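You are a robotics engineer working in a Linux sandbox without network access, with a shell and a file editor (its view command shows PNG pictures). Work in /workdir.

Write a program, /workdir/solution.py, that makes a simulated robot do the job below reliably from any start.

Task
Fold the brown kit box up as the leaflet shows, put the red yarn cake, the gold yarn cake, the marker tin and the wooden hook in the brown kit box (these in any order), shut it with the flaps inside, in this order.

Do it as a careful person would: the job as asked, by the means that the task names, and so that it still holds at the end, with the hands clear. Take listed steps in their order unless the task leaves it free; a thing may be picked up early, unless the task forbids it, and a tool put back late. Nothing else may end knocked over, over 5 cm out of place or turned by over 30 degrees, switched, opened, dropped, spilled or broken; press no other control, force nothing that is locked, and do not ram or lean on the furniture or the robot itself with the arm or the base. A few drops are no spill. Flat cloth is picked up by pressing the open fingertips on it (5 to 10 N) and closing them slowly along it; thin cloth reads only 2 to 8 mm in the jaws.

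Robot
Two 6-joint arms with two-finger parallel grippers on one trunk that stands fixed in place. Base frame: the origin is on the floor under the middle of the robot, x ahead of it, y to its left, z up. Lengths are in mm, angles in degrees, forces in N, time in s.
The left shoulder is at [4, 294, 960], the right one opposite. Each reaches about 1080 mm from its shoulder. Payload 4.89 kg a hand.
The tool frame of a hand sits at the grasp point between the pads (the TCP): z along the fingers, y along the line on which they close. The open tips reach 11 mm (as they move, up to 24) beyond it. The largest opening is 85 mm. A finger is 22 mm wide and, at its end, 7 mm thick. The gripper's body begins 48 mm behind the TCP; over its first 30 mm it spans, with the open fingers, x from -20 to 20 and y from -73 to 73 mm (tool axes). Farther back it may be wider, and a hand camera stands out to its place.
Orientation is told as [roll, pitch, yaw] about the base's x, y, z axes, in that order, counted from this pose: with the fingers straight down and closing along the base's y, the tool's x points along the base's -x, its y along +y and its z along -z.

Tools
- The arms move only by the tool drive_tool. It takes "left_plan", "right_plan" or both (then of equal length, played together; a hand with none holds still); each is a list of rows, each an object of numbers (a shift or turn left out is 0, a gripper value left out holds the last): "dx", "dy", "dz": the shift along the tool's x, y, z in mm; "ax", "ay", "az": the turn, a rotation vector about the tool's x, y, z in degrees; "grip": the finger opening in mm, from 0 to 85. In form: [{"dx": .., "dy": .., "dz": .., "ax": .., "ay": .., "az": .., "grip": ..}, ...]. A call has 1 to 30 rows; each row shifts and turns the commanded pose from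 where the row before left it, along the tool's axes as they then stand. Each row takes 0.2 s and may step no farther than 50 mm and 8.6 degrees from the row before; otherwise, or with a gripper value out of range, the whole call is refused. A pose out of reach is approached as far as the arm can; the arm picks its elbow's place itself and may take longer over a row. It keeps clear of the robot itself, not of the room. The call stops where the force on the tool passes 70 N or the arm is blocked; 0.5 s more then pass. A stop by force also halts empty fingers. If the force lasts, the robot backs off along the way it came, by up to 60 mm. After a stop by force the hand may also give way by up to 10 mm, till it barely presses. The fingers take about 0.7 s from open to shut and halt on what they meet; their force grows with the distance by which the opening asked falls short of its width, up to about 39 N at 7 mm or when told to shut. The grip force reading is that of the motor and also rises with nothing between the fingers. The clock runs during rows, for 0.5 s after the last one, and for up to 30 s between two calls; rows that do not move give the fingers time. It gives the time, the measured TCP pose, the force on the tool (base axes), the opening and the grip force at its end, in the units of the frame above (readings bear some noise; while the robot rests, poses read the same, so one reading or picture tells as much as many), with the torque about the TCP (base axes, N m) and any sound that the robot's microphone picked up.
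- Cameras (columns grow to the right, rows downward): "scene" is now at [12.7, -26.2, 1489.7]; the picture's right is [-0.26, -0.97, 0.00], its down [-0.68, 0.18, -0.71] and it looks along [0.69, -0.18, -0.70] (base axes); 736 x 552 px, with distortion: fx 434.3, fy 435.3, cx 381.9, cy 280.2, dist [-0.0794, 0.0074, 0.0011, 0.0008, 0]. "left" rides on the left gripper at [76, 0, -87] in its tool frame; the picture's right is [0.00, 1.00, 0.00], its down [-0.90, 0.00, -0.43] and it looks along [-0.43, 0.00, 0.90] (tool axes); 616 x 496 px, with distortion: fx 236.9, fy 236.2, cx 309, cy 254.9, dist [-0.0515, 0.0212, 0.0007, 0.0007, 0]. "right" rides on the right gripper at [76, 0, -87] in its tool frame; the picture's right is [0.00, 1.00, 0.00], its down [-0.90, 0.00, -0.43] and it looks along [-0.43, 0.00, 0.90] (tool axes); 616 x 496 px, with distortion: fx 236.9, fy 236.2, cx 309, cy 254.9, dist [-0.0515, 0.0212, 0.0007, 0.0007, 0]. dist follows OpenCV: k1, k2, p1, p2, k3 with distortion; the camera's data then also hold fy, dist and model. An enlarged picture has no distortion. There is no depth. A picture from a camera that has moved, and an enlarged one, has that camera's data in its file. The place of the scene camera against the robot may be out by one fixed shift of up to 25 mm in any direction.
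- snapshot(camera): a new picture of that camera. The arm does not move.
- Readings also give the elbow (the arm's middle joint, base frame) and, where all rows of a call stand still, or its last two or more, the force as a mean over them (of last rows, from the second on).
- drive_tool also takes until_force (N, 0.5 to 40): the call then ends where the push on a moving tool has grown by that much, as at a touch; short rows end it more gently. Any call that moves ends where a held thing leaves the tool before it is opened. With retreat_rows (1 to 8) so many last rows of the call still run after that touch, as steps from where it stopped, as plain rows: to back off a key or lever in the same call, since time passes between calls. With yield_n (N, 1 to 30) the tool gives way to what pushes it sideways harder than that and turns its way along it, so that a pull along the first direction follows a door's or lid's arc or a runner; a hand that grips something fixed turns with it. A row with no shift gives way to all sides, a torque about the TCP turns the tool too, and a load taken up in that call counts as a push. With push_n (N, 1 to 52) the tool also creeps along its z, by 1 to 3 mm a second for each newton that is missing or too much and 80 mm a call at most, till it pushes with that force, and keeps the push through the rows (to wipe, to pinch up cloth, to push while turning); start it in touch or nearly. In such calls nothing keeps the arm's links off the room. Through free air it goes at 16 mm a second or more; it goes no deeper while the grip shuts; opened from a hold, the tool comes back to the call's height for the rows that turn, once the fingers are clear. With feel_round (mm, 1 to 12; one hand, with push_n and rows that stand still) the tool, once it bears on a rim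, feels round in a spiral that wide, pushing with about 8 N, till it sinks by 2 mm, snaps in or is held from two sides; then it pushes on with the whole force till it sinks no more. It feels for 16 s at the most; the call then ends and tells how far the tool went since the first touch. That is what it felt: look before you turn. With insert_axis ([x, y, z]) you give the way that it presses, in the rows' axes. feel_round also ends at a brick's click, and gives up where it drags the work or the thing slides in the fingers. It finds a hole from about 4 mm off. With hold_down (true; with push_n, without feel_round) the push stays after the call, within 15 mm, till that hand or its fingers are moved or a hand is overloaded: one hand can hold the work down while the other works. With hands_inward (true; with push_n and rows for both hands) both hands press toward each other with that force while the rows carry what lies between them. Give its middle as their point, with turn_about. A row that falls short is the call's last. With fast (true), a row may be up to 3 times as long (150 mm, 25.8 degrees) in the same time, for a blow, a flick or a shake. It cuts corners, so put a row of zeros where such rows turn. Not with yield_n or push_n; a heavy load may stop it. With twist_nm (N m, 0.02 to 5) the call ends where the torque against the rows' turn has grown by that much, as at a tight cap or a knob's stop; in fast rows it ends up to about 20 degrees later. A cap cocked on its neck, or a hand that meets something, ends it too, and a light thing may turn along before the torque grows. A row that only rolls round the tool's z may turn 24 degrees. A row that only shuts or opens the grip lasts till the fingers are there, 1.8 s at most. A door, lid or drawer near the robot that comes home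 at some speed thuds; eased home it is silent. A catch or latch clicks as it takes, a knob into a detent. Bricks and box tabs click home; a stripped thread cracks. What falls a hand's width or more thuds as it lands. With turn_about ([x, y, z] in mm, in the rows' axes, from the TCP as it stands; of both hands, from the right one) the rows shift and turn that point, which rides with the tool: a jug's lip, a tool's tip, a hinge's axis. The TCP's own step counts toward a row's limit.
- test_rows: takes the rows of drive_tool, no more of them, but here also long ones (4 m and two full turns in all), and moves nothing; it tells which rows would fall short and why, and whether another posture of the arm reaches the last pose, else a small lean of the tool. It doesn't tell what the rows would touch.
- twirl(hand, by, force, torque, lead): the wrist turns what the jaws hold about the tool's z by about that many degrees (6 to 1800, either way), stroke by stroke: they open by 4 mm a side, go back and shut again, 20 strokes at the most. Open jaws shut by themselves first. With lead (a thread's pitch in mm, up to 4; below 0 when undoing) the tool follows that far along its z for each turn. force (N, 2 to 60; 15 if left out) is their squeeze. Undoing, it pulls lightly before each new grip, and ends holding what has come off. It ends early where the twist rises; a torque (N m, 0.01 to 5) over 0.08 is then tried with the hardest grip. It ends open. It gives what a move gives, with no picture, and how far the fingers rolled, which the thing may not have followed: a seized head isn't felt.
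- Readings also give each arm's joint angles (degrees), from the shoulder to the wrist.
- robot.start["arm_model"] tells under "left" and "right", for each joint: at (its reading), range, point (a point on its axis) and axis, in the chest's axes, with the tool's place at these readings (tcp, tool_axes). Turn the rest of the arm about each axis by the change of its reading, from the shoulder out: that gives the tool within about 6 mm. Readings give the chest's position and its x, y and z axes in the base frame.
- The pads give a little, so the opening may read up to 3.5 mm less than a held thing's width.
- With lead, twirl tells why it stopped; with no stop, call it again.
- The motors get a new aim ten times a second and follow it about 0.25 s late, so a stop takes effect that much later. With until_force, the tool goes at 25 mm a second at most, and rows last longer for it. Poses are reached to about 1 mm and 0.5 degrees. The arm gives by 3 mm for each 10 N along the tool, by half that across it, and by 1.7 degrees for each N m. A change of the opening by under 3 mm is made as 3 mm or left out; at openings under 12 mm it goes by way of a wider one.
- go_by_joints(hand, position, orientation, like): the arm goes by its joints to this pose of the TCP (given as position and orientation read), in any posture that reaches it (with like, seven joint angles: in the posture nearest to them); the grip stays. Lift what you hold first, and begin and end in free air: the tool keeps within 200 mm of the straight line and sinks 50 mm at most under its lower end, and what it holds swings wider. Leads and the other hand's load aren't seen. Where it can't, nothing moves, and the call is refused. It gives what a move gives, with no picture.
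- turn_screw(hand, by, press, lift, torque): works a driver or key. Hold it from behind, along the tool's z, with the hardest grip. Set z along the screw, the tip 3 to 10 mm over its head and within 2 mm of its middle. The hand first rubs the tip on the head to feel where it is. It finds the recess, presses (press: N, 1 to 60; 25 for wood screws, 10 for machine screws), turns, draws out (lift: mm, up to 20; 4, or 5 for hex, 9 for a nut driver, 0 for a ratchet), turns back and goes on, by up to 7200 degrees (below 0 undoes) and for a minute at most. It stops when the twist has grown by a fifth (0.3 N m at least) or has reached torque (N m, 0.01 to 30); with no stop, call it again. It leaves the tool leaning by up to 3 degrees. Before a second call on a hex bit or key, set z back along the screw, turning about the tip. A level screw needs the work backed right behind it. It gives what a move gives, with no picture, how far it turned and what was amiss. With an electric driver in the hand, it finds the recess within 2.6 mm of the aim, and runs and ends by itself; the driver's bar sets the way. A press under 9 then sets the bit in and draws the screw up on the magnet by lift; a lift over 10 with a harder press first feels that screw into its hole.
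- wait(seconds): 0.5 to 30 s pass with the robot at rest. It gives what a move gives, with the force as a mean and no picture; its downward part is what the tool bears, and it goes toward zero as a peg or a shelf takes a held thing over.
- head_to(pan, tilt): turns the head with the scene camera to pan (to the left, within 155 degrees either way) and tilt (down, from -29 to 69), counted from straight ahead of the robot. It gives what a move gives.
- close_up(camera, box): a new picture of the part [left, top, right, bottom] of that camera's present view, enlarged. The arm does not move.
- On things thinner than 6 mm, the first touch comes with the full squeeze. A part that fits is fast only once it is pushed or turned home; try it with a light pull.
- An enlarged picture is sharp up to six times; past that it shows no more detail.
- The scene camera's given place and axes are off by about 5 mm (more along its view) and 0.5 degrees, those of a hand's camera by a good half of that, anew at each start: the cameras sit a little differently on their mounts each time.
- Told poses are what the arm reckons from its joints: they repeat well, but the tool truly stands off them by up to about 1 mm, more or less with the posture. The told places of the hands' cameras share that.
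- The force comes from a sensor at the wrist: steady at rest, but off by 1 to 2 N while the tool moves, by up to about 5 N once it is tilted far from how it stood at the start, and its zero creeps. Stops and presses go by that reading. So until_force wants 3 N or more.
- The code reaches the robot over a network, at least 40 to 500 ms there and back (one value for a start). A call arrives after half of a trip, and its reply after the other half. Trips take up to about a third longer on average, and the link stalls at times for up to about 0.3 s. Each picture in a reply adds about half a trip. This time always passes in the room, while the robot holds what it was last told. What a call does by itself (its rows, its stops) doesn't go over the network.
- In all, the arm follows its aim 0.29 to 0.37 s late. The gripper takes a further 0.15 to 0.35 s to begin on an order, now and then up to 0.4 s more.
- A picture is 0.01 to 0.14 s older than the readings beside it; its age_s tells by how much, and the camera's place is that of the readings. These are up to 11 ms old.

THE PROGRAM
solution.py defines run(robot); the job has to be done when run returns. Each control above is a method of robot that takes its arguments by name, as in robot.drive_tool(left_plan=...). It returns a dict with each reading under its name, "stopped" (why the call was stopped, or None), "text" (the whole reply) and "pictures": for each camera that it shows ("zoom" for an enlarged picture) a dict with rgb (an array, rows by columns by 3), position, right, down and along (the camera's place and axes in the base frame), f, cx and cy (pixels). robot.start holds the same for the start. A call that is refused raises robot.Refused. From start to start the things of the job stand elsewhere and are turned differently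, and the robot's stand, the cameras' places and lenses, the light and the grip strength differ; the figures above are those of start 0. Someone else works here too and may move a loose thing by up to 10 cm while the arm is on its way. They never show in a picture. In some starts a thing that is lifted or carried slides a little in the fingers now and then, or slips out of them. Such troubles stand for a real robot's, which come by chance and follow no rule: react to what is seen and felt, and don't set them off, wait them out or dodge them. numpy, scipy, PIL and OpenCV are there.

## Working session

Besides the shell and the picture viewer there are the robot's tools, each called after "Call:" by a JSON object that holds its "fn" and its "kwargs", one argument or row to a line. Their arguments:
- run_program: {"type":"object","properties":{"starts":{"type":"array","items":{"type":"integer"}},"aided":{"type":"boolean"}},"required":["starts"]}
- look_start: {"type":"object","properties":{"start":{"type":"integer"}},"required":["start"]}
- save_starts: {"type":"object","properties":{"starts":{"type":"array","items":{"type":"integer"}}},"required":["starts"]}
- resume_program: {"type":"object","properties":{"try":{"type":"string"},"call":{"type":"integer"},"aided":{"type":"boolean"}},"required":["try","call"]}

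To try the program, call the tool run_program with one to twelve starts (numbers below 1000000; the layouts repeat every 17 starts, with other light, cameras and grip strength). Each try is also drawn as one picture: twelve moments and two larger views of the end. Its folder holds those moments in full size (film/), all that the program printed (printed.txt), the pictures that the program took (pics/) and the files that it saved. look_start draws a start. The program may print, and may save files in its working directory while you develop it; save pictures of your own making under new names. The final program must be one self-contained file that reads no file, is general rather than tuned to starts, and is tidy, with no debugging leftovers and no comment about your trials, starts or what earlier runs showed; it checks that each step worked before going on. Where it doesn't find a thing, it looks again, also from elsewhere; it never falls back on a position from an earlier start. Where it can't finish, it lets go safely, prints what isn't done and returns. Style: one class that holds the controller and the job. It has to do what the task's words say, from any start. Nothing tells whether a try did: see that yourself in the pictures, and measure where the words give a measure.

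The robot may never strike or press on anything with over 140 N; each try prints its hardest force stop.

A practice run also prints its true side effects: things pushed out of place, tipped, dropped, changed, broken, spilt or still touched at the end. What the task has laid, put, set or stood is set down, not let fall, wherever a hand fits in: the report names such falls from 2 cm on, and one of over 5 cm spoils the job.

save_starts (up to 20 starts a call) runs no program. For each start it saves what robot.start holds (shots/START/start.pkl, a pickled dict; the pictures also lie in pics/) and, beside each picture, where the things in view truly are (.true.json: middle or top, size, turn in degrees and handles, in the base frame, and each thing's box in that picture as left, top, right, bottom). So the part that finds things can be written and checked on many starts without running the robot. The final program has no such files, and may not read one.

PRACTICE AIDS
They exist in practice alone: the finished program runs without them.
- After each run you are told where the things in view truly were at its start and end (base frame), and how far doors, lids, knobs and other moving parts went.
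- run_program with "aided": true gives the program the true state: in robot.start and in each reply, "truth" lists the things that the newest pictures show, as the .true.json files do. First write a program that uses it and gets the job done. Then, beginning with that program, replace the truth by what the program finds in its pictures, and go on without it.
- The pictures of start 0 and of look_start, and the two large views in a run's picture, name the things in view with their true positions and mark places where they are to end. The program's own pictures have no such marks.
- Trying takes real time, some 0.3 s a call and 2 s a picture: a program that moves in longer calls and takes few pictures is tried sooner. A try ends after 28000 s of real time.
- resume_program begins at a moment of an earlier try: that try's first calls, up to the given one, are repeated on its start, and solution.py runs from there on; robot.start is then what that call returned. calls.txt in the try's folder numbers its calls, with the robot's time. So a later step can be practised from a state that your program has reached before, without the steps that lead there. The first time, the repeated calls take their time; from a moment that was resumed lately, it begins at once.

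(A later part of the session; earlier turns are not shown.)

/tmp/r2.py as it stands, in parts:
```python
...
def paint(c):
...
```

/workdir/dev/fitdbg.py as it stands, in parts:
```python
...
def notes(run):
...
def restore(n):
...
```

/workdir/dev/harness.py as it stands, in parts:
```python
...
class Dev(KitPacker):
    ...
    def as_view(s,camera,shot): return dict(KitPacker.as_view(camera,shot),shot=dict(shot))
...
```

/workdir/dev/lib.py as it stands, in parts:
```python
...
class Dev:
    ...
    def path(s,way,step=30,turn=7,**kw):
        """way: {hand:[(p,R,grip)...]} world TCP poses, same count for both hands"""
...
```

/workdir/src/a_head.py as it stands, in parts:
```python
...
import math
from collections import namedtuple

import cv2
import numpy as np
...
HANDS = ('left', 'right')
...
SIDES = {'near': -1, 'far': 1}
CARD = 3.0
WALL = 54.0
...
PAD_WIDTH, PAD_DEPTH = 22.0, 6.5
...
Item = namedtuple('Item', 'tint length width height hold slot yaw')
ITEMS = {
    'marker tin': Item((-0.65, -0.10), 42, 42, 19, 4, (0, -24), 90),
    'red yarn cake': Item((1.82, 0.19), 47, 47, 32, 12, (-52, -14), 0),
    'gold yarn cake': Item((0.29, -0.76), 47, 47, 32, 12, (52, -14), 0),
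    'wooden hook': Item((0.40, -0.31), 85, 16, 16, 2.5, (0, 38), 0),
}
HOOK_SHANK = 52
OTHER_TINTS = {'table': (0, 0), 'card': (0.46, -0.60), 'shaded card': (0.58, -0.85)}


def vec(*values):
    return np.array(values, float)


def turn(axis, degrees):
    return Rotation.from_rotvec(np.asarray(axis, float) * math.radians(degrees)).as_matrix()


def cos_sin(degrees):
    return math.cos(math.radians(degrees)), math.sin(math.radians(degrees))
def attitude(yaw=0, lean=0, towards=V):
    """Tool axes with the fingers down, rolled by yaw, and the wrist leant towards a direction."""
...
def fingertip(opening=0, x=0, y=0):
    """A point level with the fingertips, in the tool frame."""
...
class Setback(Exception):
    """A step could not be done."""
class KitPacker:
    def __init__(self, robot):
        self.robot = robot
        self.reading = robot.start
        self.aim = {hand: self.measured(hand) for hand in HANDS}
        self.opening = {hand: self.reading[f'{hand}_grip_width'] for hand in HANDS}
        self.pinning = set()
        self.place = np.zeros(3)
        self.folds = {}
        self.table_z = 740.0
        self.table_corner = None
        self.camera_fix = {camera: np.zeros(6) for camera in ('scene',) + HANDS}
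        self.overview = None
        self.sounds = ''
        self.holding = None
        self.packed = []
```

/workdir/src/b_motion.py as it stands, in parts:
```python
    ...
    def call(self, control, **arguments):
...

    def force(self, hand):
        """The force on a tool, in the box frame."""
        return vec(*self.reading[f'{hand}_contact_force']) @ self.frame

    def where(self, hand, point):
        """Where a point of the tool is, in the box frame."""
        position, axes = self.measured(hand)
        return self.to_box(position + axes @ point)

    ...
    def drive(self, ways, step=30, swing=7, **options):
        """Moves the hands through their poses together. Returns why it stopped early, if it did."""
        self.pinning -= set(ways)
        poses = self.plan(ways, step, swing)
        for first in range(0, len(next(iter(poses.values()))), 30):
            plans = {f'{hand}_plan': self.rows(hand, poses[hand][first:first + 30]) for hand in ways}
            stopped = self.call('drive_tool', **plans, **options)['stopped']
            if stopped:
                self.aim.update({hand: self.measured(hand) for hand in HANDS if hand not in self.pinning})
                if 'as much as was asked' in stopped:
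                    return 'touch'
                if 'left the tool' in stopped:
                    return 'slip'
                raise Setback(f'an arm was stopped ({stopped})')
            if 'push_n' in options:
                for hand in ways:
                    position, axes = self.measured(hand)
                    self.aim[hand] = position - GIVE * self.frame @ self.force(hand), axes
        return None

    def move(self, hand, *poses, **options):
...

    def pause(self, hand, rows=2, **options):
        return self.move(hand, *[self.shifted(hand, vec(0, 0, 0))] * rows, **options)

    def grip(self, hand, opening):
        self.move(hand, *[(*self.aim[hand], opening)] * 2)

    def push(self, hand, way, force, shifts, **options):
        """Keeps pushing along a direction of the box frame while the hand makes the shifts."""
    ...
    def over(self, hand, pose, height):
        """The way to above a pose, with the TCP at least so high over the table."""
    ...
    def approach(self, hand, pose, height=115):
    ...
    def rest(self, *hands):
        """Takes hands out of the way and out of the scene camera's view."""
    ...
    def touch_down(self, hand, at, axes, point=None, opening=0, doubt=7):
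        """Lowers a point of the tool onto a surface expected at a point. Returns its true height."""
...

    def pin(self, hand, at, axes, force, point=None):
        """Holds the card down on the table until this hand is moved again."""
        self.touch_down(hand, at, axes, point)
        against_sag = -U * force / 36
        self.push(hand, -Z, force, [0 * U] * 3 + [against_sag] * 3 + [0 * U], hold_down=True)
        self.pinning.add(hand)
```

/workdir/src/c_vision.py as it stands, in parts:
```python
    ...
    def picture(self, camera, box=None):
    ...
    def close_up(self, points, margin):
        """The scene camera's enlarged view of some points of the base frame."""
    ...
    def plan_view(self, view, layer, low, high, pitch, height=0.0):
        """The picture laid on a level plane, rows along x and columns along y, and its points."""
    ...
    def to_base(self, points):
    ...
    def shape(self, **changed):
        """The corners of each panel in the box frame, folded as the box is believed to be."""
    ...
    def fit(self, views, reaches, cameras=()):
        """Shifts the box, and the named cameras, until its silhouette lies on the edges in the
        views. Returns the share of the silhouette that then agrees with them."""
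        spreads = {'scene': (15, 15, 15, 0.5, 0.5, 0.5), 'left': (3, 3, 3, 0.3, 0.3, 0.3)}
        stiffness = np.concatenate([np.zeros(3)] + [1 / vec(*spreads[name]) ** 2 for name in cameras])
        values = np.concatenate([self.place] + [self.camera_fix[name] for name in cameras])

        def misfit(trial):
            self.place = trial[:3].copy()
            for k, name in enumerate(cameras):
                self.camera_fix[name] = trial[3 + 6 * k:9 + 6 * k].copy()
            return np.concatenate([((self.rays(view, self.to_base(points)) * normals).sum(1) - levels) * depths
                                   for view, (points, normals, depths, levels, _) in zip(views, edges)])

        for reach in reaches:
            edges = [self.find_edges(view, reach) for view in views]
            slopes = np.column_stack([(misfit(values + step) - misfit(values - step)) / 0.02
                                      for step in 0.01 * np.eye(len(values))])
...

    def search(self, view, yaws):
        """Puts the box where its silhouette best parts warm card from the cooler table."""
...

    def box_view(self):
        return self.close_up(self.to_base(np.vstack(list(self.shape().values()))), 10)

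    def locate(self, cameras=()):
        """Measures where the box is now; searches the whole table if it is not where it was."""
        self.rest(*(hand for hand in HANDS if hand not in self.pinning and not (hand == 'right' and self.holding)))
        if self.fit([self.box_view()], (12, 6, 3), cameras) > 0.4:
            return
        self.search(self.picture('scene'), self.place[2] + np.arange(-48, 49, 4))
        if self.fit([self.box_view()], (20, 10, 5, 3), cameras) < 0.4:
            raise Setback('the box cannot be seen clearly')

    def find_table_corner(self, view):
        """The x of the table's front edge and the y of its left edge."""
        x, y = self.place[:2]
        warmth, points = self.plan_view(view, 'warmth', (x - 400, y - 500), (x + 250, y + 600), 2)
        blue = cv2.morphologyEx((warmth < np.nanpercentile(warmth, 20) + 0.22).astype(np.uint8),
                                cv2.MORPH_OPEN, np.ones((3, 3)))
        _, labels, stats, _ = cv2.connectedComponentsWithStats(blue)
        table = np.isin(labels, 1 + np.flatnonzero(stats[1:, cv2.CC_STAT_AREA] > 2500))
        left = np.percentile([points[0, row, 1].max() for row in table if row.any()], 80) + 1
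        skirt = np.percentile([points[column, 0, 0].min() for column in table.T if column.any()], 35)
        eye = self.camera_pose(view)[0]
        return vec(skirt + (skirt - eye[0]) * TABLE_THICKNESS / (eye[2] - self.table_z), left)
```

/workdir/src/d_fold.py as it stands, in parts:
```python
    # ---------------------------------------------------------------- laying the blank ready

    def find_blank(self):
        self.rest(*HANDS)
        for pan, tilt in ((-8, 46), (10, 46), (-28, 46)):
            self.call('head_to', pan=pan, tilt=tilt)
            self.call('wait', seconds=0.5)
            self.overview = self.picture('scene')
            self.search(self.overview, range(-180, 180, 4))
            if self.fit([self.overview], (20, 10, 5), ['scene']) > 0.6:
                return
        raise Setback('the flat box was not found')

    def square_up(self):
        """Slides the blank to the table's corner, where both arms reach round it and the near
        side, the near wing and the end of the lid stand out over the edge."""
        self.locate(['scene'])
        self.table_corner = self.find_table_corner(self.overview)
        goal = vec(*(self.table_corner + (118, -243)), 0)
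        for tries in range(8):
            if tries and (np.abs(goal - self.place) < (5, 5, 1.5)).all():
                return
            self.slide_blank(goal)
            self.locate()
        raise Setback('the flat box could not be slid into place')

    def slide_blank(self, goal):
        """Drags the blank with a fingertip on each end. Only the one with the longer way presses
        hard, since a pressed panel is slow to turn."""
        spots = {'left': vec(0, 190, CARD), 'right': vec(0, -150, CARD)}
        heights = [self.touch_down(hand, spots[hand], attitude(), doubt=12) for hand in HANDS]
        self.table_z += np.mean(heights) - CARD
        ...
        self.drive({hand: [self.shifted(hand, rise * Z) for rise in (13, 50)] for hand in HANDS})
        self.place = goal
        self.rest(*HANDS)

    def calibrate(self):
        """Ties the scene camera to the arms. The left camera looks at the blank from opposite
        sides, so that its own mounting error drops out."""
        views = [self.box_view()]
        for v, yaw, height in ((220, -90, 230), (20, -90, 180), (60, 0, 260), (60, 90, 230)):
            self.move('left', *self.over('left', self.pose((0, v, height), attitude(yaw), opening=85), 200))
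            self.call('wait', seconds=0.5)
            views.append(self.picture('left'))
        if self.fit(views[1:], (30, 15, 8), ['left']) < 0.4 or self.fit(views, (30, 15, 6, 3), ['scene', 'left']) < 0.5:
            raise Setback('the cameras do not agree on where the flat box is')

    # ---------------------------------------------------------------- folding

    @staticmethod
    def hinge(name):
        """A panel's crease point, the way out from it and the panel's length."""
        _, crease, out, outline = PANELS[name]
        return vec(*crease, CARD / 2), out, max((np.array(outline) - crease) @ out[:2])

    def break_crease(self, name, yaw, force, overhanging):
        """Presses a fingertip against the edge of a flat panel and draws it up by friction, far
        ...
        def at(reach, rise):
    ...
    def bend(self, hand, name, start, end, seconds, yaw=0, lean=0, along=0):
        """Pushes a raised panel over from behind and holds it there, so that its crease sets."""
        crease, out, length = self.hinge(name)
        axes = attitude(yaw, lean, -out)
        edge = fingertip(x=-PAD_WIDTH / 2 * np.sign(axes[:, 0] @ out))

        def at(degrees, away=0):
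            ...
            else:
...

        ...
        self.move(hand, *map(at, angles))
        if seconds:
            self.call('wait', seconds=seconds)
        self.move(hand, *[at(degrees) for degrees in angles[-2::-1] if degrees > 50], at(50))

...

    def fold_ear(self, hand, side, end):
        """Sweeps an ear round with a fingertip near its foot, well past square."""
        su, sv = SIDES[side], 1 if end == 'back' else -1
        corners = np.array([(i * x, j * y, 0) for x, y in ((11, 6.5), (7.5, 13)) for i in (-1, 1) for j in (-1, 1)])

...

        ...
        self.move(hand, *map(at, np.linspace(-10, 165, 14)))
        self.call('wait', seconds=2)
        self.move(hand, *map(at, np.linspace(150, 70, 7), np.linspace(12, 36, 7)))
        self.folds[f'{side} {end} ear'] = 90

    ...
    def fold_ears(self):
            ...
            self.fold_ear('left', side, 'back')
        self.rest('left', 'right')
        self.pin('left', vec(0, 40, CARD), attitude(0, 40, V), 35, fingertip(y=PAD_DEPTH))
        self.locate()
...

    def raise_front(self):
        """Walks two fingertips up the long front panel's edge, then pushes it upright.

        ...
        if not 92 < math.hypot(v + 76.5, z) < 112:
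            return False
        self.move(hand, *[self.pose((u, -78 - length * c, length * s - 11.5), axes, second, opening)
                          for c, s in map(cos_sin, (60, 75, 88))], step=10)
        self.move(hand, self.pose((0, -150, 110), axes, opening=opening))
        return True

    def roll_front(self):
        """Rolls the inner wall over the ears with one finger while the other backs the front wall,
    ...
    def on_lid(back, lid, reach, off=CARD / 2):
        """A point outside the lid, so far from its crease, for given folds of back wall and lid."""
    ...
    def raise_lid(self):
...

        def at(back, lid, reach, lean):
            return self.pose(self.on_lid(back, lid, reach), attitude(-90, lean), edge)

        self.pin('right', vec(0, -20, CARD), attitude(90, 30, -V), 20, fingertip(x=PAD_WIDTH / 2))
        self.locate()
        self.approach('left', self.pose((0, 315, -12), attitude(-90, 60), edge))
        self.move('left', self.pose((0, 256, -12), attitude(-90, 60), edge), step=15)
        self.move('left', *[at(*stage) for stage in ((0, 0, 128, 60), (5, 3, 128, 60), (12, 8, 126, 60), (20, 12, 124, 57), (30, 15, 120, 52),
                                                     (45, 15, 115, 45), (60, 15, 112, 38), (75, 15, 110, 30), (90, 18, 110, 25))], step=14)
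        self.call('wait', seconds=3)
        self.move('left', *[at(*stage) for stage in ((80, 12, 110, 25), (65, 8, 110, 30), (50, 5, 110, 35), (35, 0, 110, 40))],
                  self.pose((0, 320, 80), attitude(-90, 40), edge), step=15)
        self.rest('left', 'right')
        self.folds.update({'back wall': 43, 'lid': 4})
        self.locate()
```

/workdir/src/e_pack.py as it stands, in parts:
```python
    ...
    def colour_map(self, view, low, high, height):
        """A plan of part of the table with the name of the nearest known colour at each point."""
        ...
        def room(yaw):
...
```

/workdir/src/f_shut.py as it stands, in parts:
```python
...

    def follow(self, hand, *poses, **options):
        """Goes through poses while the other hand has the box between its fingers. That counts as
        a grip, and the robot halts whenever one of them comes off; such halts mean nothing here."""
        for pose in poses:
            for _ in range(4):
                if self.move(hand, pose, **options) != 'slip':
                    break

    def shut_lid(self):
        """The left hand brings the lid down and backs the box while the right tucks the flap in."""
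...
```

Call:
{"fn": "resume_program", "kwargs": {
  "try": "046_start0",
  "call": 151,
  "aided": true
}}

```text
start 0: the program ran to its end; ended at 425 s after 49 calls; force stops 0; side effects: none; picture: runs/048_start0/film.png
truly, at the start (base frame, mm): brown kit box middle [763.0, 13.0, 741.0], turned -21.0 degrees; yarn cake middle [643.0, -374.0, 756.0], turned 25.0 degrees; brown kit box inside top [764.0, 14.0, 743.0], turned -21.0 degrees; yarn cake middle [705.0, -465.0, 756.0], turned -159.0 degrees; marker tin middle [850.0, -469.0, 749.0], turned -123.0 degrees; wooden hook middle [761.0, -231.0, 748.0], turned 21.0 degrees; brown kit box left side middle [649.0, 57.0, 741.0], turned to 0.0 degrees (shut 90.0, open 0.0); brown kit box left front ear middle [612.0, -38.0, 741.0], turned to -0.0 degrees (shut 90.0, open 0.0); brown kit box left back ear middle [687.0, 152.0, 741.0], turned to 0.0 degrees (shut 90.0, open 0.0); brown kit box front wall middle [726.0, -83.0, 741.0], turned to -0.0 degrees (shut 90.0, open 0.0); brown kit box wall top middle [715.0, -110.0, 741.0], turned to -0.0 degrees (shut 90.0, open 0.0); brown kit box inner wall middle [705.0, -136.0, 741.0], turned to -0.0 degrees (shut 90.0, open 0.0); brown kit box back wall middle [800.0, 108.0, 741.0], turned to -0.0 degrees (shut 90.0, open 0.0); brown kit box left lid wing middle [733.0, 242.0, 741.0], turned to 0.0 degrees (shut 90.0, open 0.0); brown kit box lid middle [836.0, 198.0, 741.0], turned to 0.0 degrees (shut 90.0, open 0.0)
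truly, at the end (base frame, mm): brown kit box middle [671.0, 56.0, 741.0], turned -1.0 degrees; yarn cake middle [643.0, -374.0, 756.0], turned 25.0 degrees; brown kit box inside top [672.0, 58.0, 743.0], turned -1.0 degrees; yarn cake middle [705.0, -465.0, 756.0], turned -159.0 degrees; marker tin middle [850.0, -469.0, 749.0], turned -123.0 degrees; wooden hook middle [761.0, -231.0, 748.0], turned 21.0 degrees; brown kit box left lid wing middle [563.0, 260.0, 742.0], turned to 0.6 degrees (shut 90.0, open 0.0); brown kit box lid flap middle [676.0, 348.0, 742.0], turned to 0.2 degrees (shut 90.0, open 0.0); brown kit box lid middle [675.0, 255.0, 742.0], turned to -0.1 degrees (shut 90.0, open 0.0)
truly, parts that move: brown kit box left side turns from 90 (shut) to 0 (open) degrees: 0 at the start, 0 to 89.4 on the way, 89.4 at the end; brown kit box left front ear turns from 90 (shut) to 0 (open) degrees: -0 at the start, -0 to 105.5 on the way, 89.6 at the end; brown kit box left back ear turns from 90 (shut) to 0 (open) degrees: 0 at the start, 0 to 90 on the way, 89.8 at the end; brown kit box front wall turns from 90 (shut) to 0 (open) degrees: -0 at the start, -0 to 92.1 on the way, 89.4 at the end; brown kit box wall top turns from 90 (shut) to 0 (open) degrees: -0 at the start, -0.3 to 91.6 on the way, 90.5 at the end; brown kit box inner wall turns from 90 (shut) to 0 (open) degrees: -0 at the start, -0 to 121.3 on the way, 88.7 at the end; brown kit box back wall turns from 90 (shut) to 0 (open) degrees: -0 at the start, -1.1 to 0.3 on the way, 0.1 at the end; brown kit box left lid wing turns from 90 (shut) to 0 (open) degrees: 0 at the start, 0 to 0.6 on the way, 0.6 at the end
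```

```bash
cd /workdir; ./lg lock_front | sed -n '/roll_front/,$p'
```

```text
174 roll_front<lock_front R[-19.6 -90.9 89.4] F[-0.5 -1.5 -0.2] IW=4 WT=5 FW=85
175 roll_front<lock_front R[-18.9 -38.8 64.2] F[-0.5 -1.1 7.9] IW=17 WT=58 FW=92 LF=105 RF=105
176 roll_front<lock_front R[-19.2 -45. 63.7] F[-0.7 -0.7 6.5] g14
177 roll_front<lock_front R[-19.1 -51.7 63.8] F[-1. -0.7 6.] g27
178 roll_front<lock_front R[-19.3 -58.4 63.3] F[-0.6 -0.6 5.4] g40 WT=60
179 roll_front<lock_front R[-18.6 -58.2 25.7] F[-0.4 -2.4 9.] g42 IW=82 FW=91 LF=93 RF=93 LS=86 RS=86
180 roll_front<lock_front R[-19.4 -61.3 22.8] F[-0.8 0. 0.6] g32 STOP stopped in row 3 (right hand): the held thing left the tool; the comma WT=62 FW=
181 roll_front<lock_front R[-19.2 -66.5 22.5] F[2. -0.6 1.5] g23 WT=61 IW=97
182 roll_front<lock_front R[-19.4 -69. 22.] F[3.1 2.2 0.9] g18 IW=104 LF=90 RF=90
183 roll_front<lock_front R[-20.2 -70.4 22.8] F[-0.7 1.9 1.9] g14 STOP stopped in row 3 (right hand): the held thing left the tool; the comma IW=111 L
184 roll_front<lock_front R[-19.9 -66.1 21.6] F[0.4 0.9 2.6] g28 IW=100 WT=54
185 roll_front<lock_front R[-20.3 -66.7 8.2] F[0.5 1.5 1.5] g28 IW=105 WT=55
186 roll_front<lock_front R[-20.7 -69.3 7.5] F[0. 3.1 -0.6] g18 IW=115
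187 roll_front<lock_front R[-20.4 -71.1 7.7] F[-1.7 0.4 0.3] g12 IW=120
188 roll_front<lock_front R[-20.3 -72.8 7.9] F[-2.7 0.4 0.4] g9 IW=121 WT=58
189 roll_front<lock_front R[-19.9 -71.9 8.7] F[-1.3 2.3 -0.4] g14 IW=118
193 touch_down<pin L[77.6 -74.8 58.] F[2.4 0.2 0.7] STOP touch
194 push<pin L[77.9 -74.6 55.5] F[2.9 1.5 24.8] IW=102 WT=71
195 grip<press_tabs R[-19.6 -73.7 8.1] F[1.1 -3.9 0.3] g10 IW=108
196 grip<press_tabs R[-20. -72.7 9.8] F[-0.2 -0.2 0.3] g30 HEARD click, click IW=96 WT=83
197 push<press_tabs L[77.8 -74.1 52.9] F[0. 3. 34.8] IW=89 WT=92
 FIT 0.98 place[671.7 55.8 -1.] moved[0.1 -1.6 -1.1] err[0.7 -0.2 -0.]
== <lambda> call 200 t=425 LS=88 LF=90 LB=90 RS=88 RF=90 RB=91 IW=89 WT=92 FW=89
```

```bash
cd /workdir; cat > /tmp/r4.py <<'EOF'
import sys; sys.path.insert(0,'/workdir/dev'); sys.path.insert(0,'/tmp')
from fitdbg import *
from r2 import paint
np.set_printoptions(precision=2)
ims=[]
for run in sys.argv[1:]:
  d,N=notes(run)
  for n in N:
    if n['kind']=='spot' and abs(n['args'][2][0]-n['args'][1][0]-190)<1 and 'hook' in n['args'][0]:
        k=restore(n); k.table_corner=n['table_corner']; cam,shot=n['shots'][0]; v=k.as_view(cam,shot); name,low,high,_=n['args']
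        m,_=k.colour_map(v,low-15,high+15,10)
        v['rgb']=shot['rgb'].astype(np.float32); rgb,_=k.plan_view(v,'rgb',low-15,high+15,0.5,10)
        t,_=k.plan_view(v,'tints',low-15,high+15,0.5,10); t=cv2.GaussianBlur(np.nan_to_num(t),(0,0),2); t=t-np.median(t[150:300,150:300].reshape(-1,2),0)
        g=lambda a:cv2.cvtColor(np.clip(128+a*500,0,255).astype(np.uint8),cv2.COLOR_GRAY2RGB)
        ims.append(np.hstack([np.nan_to_num(rgb).astype(np.uint8),cv2.resize(paint(m),(440,440),interpolation=0),g(t[...,0]),g(t[...,1])]))
cv2.imwrite('pics/sheet.png',cv2.resize(np.vstack(ims),None,fx=.7,fy=.7)[...,::-1])
EOF
python3 /tmp/r4.py 45 46_2 46_3 46_4
```

```text
(no output)
```

View /workdir/pics/sheet.png

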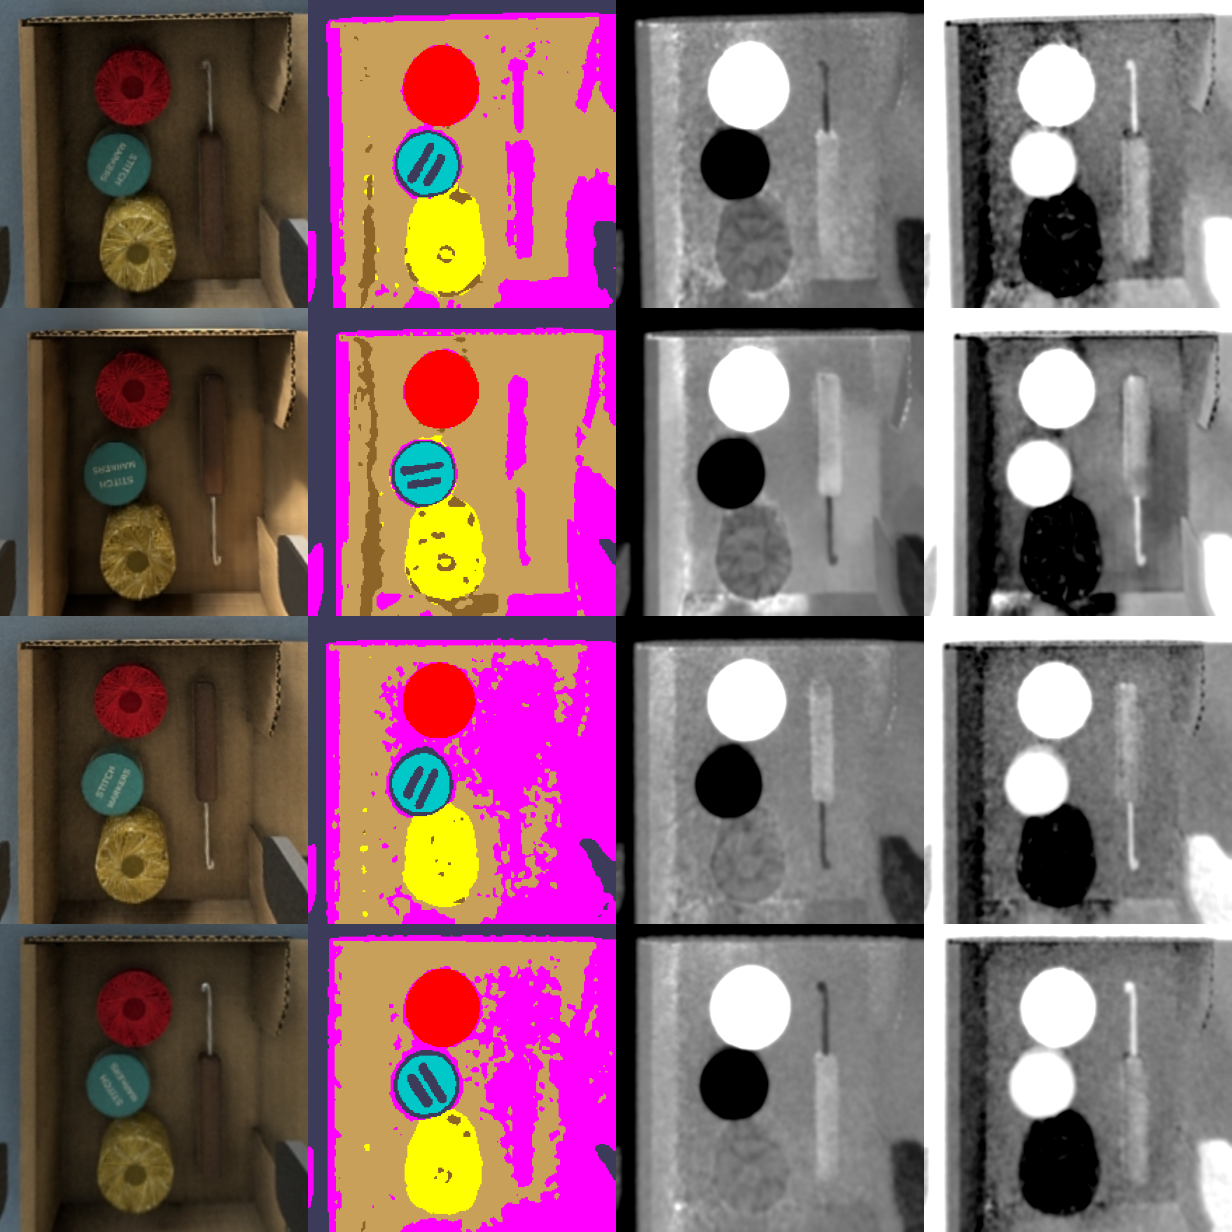

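```bash
cd /workdir; cp -r src src_v1; python3 - <<'EOF'
def edit(path,*pairs):
    s=open(path).read()
    for a,b in pairs:
        if isinstance(a,tuple):
            i=s.index(a[0]); j=s.index(a[1],i) if a[1] else len(s); s=s[:i]+b+s[j:]
        else:
            assert s.count(a)==1,(path,a,s.count(a)); s=s.replace(a,b)
    open(path,'w').write(s)
import inspect
open('dev/ed.py','w').write('''def edit(path,*pairs):
    path='/workdir/'+path; s=open(path).read()
    for a,b in pairs:
        if isinstance(a,tuple):
            assert s.count(a[0])==1,(path,a[0],s.count(a[0]))
            i=s.index(a[0]); j=s.index(a[1],i) if a[1] else len(s); s=s[:i]+b+s[j:]
        else:
            assert s.count(a)==1,(path,a,s.count(a)); s=s.replace(a,b)
    open(path,'w').write(s)
''')
edit('src/a_head.py',
("from collections import namedtuple\n","from collections import namedtuple\nfrom functools import partial\n"),
(("ITEMS = {","HOOK_SHANK"),'''ITEMS = {
    'wooden hook': Item((0.40, -0.31), 85, 16, 16, 2.5, (0, 42), 0),
    'marker tin': Item((-0.65, -0.10), 42, 42, 19, 4, (0, -24), 90),
    'red yarn cake': Item((1.82, 0.19), 47, 47, 32, 12, (-52, -14), 0),
    'gold yarn cake': Item((0.29, -0.76), 47, 47, 32, 12, (52, -14), 0),
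}
'''),
("""'shaded card': (0.58, -0.85)}
""","""'shaded card': (0.58, -0.85)}

# The angles at which the creases come to rest.
FRONT_RAISED = {'front wall': 38}
FRONT_SPRUNG = {'front wall': 52, 'wall top': 40, 'inner wall': 65}
FRONT_LOCKED = {'front wall': 90, 'wall top': 90, 'inner wall': 90, 'near side': 90, 'far side': 90}
LID_RAISED = {'back wall': 43, 'lid': 4}
LID_SHUT = {'back wall': 88, 'lid': 92, 'flap': 88}
LID_AJAR = [{'back wall': back, 'lid': lid, 'flap': flap}
            for back, lid, flap in ((87, 86, 85), (84, 80, 75), (70, 68, 62), (53, 57, 62), (53, 35, 62))]
TRIES = 6
"""),
("        self.folds = {}\n","        self.folds = {}\n        self.guesses = []\n"),
("        self.holding = None\n        self.packed = []\n","        self.holding = False\n"),
)
edit('src/b_motion.py',
("""            plans = {f'{hand}_plan'""","""            openings = dict(self.opening)
            plans = {f'{hand}_plan'"""),
("""                if 'as much as was asked'""","""                self.opening.update({hand: self.width(hand) for hand in ways if self.opening[hand] != openings[hand]})
                if 'as much as was asked'"""),
("    def force(self, hand):",'''    def width(self, hand):
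        return float(np.clip(self.reading[f'{hand}_grip_width'], 0, 85))

    def force(self, hand):'''),
("    def where(self, hand, point):",'''    def steady_force(self, hand, seconds):
        self.call('wait', seconds=seconds)
        return self.force(hand)

    def where(self, hand, point):'''),
(("    def pause(","    def grip("),'''    def follow(self, hand, *poses, **options):
        """Goes through poses while the box is between some fingers. That counts as a grip, and the
        robot halts whenever one of them comes off the card; such halts mean nothing here."""
        for pose in poses:
            for _ in range(4):
                if self.move(hand, pose, **options) != 'slip':
                    break

'''),
(("    def pin(",None),'''    def pin(self, hand, at, axes, force, point):
        """Holds the card down on the table until this hand is moved again."""
        height = self.touch_down(hand, at, axes, point)
        against_sag = -U * force / 36
        self.push(hand, -Z, force, [0 * U] * 3 + [against_sag] * 3 + [0 * U], hold_down=True)
        if self.where(hand, point)[2] < height - 10:
            raise Setback('a finger slid off the box')
        self.pinning.add(hand)
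'''),
)
edit('src/a_head.py',("{hand: self.reading[f'{hand}_grip_width'] for hand in HANDS}","{hand: self.width(hand) for hand in HANDS}"))
edit('src/c_vision.py',
("""        spreads = {'scene': (15, 15, 15, 0.5, 0.5, 0.5), 'left': (3, 3, 3, 0.3, 0.3, 0.3)}
        stiffness = np.concatenate([np.zeros(3)] + [1 / vec(*spreads[name]) ** 2 for name in cameras])
""","""        spreads = [np.repeat((15, 0.5) if name == 'scene' else (3, 0.3), 3) for name in cameras]
        stiffness = np.concatenate([np.zeros(3)] + [1 / spread ** 2 for spread in spreads])
"""),
(("    def box_view(self):","    def find_table_corner"),'''    def box_view(self):
        corners = [panel for guess in [{}] + self.guesses for panel in self.shape(**guess).values()]
        return self.close_up(self.to_base(np.vstack(corners)), 10)

    def locate(self):
        """Measures where the box is now, and sees which of the guessed folds it has, if any.
        Searches the whole table if it is not where it was."""
        self.rest(*(hand for hand in HANDS if hand not in self.pinning and not (hand == 'right' and self.holding)))
        known, expected, fits = self.folds, self.place, []
        for searching in (False, True):
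            view = self.picture('scene') if searching else self.box_view()
            for guess in [{}] + self.guesses:
                self.folds, self.place = {**known, **guess}, expected
                if searching:
                    self.search(view, expected[2] + np.arange(-48, 49, 4))
                    share = self.fit([self.box_view()], (20, 10, 5, 3))
                else:
                    share = self.fit([view], (12, 6, 3))
                fits.append((share, self.folds, self.place))
            share, self.folds, self.place = max(fits, key=lambda fit: fit[0])
            if share > 0.4 and (searching or np.linalg.norm(self.place - expected) < 10):
                self.guesses = []
                return
        self.folds, self.place = known, expected
        raise Setback('the box cannot be seen clearly')

'''),
)
edit('src/d_fold.py',
(("    def find_blank(self):","    def slide_blank"),'''    def find_blank(self):
        self.rest(*HANDS)
        for pan, tilt in ((-8, 46), (10, 46), (-28, 46)):
            self.call('head_to', pan=pan, tilt=tilt)
            self.call('wait', seconds=0.5)
            self.overview = self.picture('scene')
            self.camera_fix['scene'] = np.zeros(6)
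            self.search(self.overview, range(-180, 180, 4))
            if self.fit([self.overview], (20, 10, 5), ['scene']) > 0.6:
                self.fit([self.box_view()], (12, 6, 3), ['scene'])
                self.table_corner = self.find_table_corner(self.overview)
                return
        raise Setback('the flat box was not found')

    def square_up(self, slack=(12, 10, 4)):
        """Has the box lie at the table's corner, where both arms reach round it and the near
        side, the near wing and the end of the lid stand out over the edge."""
        goal = vec(*(self.table_corner + (118, -243)), 0)
        for _ in range(6):
            self.locate()
            if (np.abs(goal - self.place) < slack).all() or 'back wall' in self.folds:
                return
            self.slide_blank(goal)
            slack = (5, 5, 1.5)
        raise Setback('the box could not be slid into place')

'''),
("""        spots = {'left': vec(0, 190, CARD), 'right': vec(0, -150, CARD)}
""","""        spots = {'left': vec(0, 190, CARD), 'right': vec(0, -15 if 'front wall' in self.folds else -150, CARD)}
        self.rest(*HANDS)
"""),
(("        self.place = goal\n","    # ------"),'''        self.place = goal

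    def calibrate(self):
        """Ties the cameras to the arms. Each hand's camera looks at the blank from several sides,
        so that its own mounting error drops out."""
        self.locate()
        views = [self.box_view()]
        for hand, stations in (('left', ((220, -90, 230), (20, -90, 180), (60, 0, 260), (60, 90, 230))),
                               ('right', ((-110, 0, 150), (-30, 0, 260), (-80, 90, 200), (-30, -60, 200)))):
            for v, yaw, height in stations:
                self.move(hand, *self.over(hand, self.pose((0, v, height), attitude(yaw), opening=85), 160))
                self.call('wait', seconds=0.5)
                views.append(self.picture(hand))
            self.rest(hand)
        place, fixes = self.place, dict(self.camera_fix)
        self.fit(views[1:], (30, 15, 8), HANDS)
        if self.fit(views, (30, 15, 6, 3), list(fixes)) < 0.45:
            self.place, self.camera_fix = place, fixes
            raise Setback('the cameras do not agree on where the flat box is')
        self.table_corner = self.find_table_corner(self.overview)

'''),
('''        """Pushes a raised panel over from behind and holds it there, so that its crease sets."""
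''','''        """Pushes a raised panel over from behind and holds it there, so that its crease sets.
        Returns whether the panel pushed back."""
'''),
(("        if seconds:\n","    def fold_ear("),'''        pressed = self.steady_force(hand, seconds)
        self.move(hand, *[at(degrees) for degrees in angles[-2::-1] if degrees > 50], at(50))
        return np.linalg.norm(pressed - self.steady_force(hand, 0.5)) > 1.5

    def fold_up(self, name, end, seconds, stays_at, yaw=0, force=13, overhanging=False):
        if name in self.folds:
            return
        self.locate()
        if not (self.break_crease(name, yaw, force, overhanging) and self.bend('left', name, 20, end, seconds, yaw)):
            raise Setback(f'the {name} did not come up')
        self.folds[name] = stays_at

'''),
("""        su, sv = SIDES[side], 1 if end == 'back' else -1
""","""        name, su, sv = f'{side} {end} ear', SIDES[side], 1 if end == 'back' else -1
        if name in self.folds:
            return
"""),
(("        self.call('wait', seconds=2)\n        self.move(hand, *map(at, np.linspace(150","    def raise_front"),'''        pressed = self.steady_force(hand, 2)
        self.move(hand, *map(at, np.linspace(150, 70, 7), np.linspace(12, 36, 7)))
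        if (pressed - self.steady_force(hand, 2))[:2] @ (su * -0.6, sv * 0.8) < -10:
            raise Setback(f'the {name} did not fold')
        self.folds[name] = 90

    def pin_with_right(self, v, force):
        self.pin('right', vec(0, v, CARD), attitude(90, 35, -V), force, fingertip(x=PAD_WIDTH / 2))

    def pin_with_left(self):
        if 'left' not in self.pinning:
            self.rest(*HANDS)
            self.pin('left', vec(0, 40, CARD), attitude(0, 40, V), 35, fingertip(y=PAD_DEPTH))
            self.locate()

    def fold_sides(self):
        self.square_up()
        self.pin_with_right(-45, 35)
        for side in SIDES:
            self.fold_up(f'{side} side', 146, 4, 83, overhanging=side == 'near')

    def fold_back_ears(self):
        self.locate()
        if 'right' not in self.pinning:
            self.pin_with_right(-45, 35)
        for side in SIDES:
            self.fold_ear('left', side, 'back')

    def fold_front_ears(self):
        self.pin_with_left()
        for side in SIDES:
            self.fold_ear('right', side, 'front')
        for side in reversed(SIDES):
            self.bend('right', f'{side} side', 40, 93, 0.5, lean=10 * (side == 'far'), along=-45)

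'''),
("""        down, where it has the panel's underside before it. Returns whether the panel came along.\"\"\"""","""        down, where it has the panel's underside before it.\"\"\""""),
("""            return False
        self.move(hand, *[self.pose((u, -78""","""            raise Setback('the front wall did not come up')
        self.move(hand, *[self.pose((u, -78"""),
(("        return True\n\n    def roll_front","    @staticmethod\n    def on_lid"),'''
    def at_front(self, v, z, opening=0, lean=0, point=None):
        """The right hand's pose across the front wall, off the middle to leave the left hand room."""
        return self.pose((-20, v, z), attitude(0, lean, -V), point, opening)

    def roll_front(self):
        """Stands the front wall up and rolls the inner wall over the ears with one finger, until
        the other can drop behind the front wall."""
        def under(degrees, lean):
            c, s = cos_sin(degrees)
            return self.at_front(-78 - 107.7 * c, 107.7 * s, 0, lean, vec(0, 2 * PAD_DEPTH, 6))

        def rolled(degrees, opening=0):
            c, s = cos_sin(degrees)
            return self.at_front(-83 - opening / 2 + 44 * s - 1.5 * c, 52.5 + 44 * c + 1.5 * s, opening)

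        self.approach('right', under(18, 30))
        self.move('right', *map(under, range(30, 91, 10), (30, 30, 28, 22, 15, 7, 0)), step=12)
        self.move('right', *map(rolled, (10, 20, 35, 50, 65, 80)), step=4)
        for opening in (14, 27, 40):
            self.move('right', *[rolled(80, opening)] * 3)
        self.move('right', rolled(90, 40), step=3)

    def catch_roll(self):
        """Stands up a rolled front wall that has sprung open, and gets it between the fingers."""
        poses = [self.at_front(v, z, 40, lean, fingertip(40, y=-20))
                 for v, z, lean in ((-130, 30, 45), (-100, 36, 42), (-79, 42, 35), (-79, 42, 0))]
        self.approach('right', poses[0])
        self.move('right', *poses[1:], step=6, swing=4)

    def pinch_walls(self):
        """Draws the inner wall down and against the ears, first at half height, then at its foot."""
        self.follow('right', self.at_front(-59, 22, 40), step=3)
        for stage in ((-62.5, 22, 32), (-66.5, 22, 24), (-69.5, 22, 18), (-72, 22, 13), (-66, 22, 28),
                      (-66, 9, 28), (-69, 9, 18), (-70, 9, 12), (-72, 9, 0), (-71.5, 9, 14)):
            self.move('right', *[self.at_front(*stage)] * 3)

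    def press_tabs(self):
        """Presses the rolled wall down while its foot is pinched, until the tabs click home."""
        edge = fingertip(y=PAD_DEPTH)
        self.pin('left', vec(78, -71, WALL + 2), attitude(0, 45, V), 25, edge)
        for force in (35, 45, 50):
            self.grip('right', 0)
            self.push('left', -Z, force, [0 * Z] * 5, hold_down=True)
            self.grip('right', 14)
            if 'click' in self.sounds and self.where('left', edge)[2] < WALL + 2:
                self.grip('right', 30)
                return
        raise Setback('the tabs did not go into their slots')

    def lock_front(self):
        self.square_up()
        if self.folds.get('inner wall') == FRONT_LOCKED['inner wall']:
            return
        self.pin_with_left()
        self.guesses, self.sounds = [FRONT_RAISED, FRONT_SPRUNG, FRONT_LOCKED], ''
        if 'front wall' not in self.folds:
            self.raise_front()
        if 'inner wall' in self.folds:
            self.catch_roll()
        else:
            self.roll_front()
        self.pinch_walls()
        self.press_tabs()
        self.rest(*HANDS)
        self.locate()
        if self.folds.get('inner wall') != FRONT_LOCKED['inner wall']:
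            raise Setback('the front wall did not stay up')

    def crease_lid(self):
        """The wings are set square, so that they will pass the side walls. The flap is left
        springy: it holds the lid shut by pressing on the front wall from inside."""
        self.square_up()
        self.pin_with_right(160, 35)
        self.fold_up('flap', 112, 2, 62, yaw=-90, force=17, overhanging=True)
        for side in SIDES:
            self.fold_up(f'{side} wing', 175, 3, 96, overhanging=side == 'near')

'''),
(("        def at(back, lid, reach, lean):",None),'''        def at(back, lid, reach, lean):
            return self.pose(self.on_lid(back, lid, reach), attitude(-90, lean), edge)

        self.rest(*HANDS)
        self.square_up()
        if 'back wall' in self.folds:
            return
        self.pin('right', vec(0, -20, CARD), attitude(90, 30, -V), 20, fingertip(x=PAD_WIDTH / 2))
        self.locate()
        self.guesses = [LID_RAISED]
        self.approach('left', self.pose((0, 315, -12), attitude(-90, 60), edge))
        self.move('left', self.pose((0, 256, -12), attitude(-90, 60), edge), step=15)
        way_up = ((0, 0, 128, 60), (5, 3, 128, 60), (12, 8, 126, 60), (20, 12, 124, 57), (30, 15, 120, 52),
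                  (45, 15, 115, 45), (60, 15, 112, 38), (75, 15, 110, 30), (90, 18, 110, 25))
        self.move('left', *[at(*stage) for stage in way_up], step=14)
        self.call('wait', seconds=3)
        way_back = (80, 12, 110, 25), (65, 8, 110, 30), (50, 5, 110, 35), (35, 0, 110, 40)
        self.move('left', *[at(*stage) for stage in way_back], self.pose((0, 320, 80), attitude(-90, 40), edge), step=15)
        self.rest(*HANDS)
        self.locate()
        if 'back wall' not in self.folds:
            raise Setback('the back wall did not stay up')
'''),
)
edit('src/f_shut.py',
(("    def follow(","    def shut_lid"),""),
("""        self.locate()
        self.pin('right', vec(0, -78, WALL), attitude(90, 40, -V), 15, fingertip(x=-5))
        self.locate()
""","""        self.locate()
        if self.folds['lid'] == LID_SHUT['lid']:
            return
        self.pin('right', vec(0, -78, WALL - 1), attitude(90, 36, -V), 15, fingertip(x=2))
        self.locate()
        self.guesses = LID_AJAR + [LID_SHUT]
"""),
(("        self.rest('left', 'right')\n        self.folds.update",None),'''        self.rest(*HANDS)
        self.call('wait', seconds=3)
        self.locate()
        if self.folds['lid'] != LID_SHUT['lid']:
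            raise Setback('the lid did not stay shut')
'''),
)
EOF
```

```text
(no output)
```

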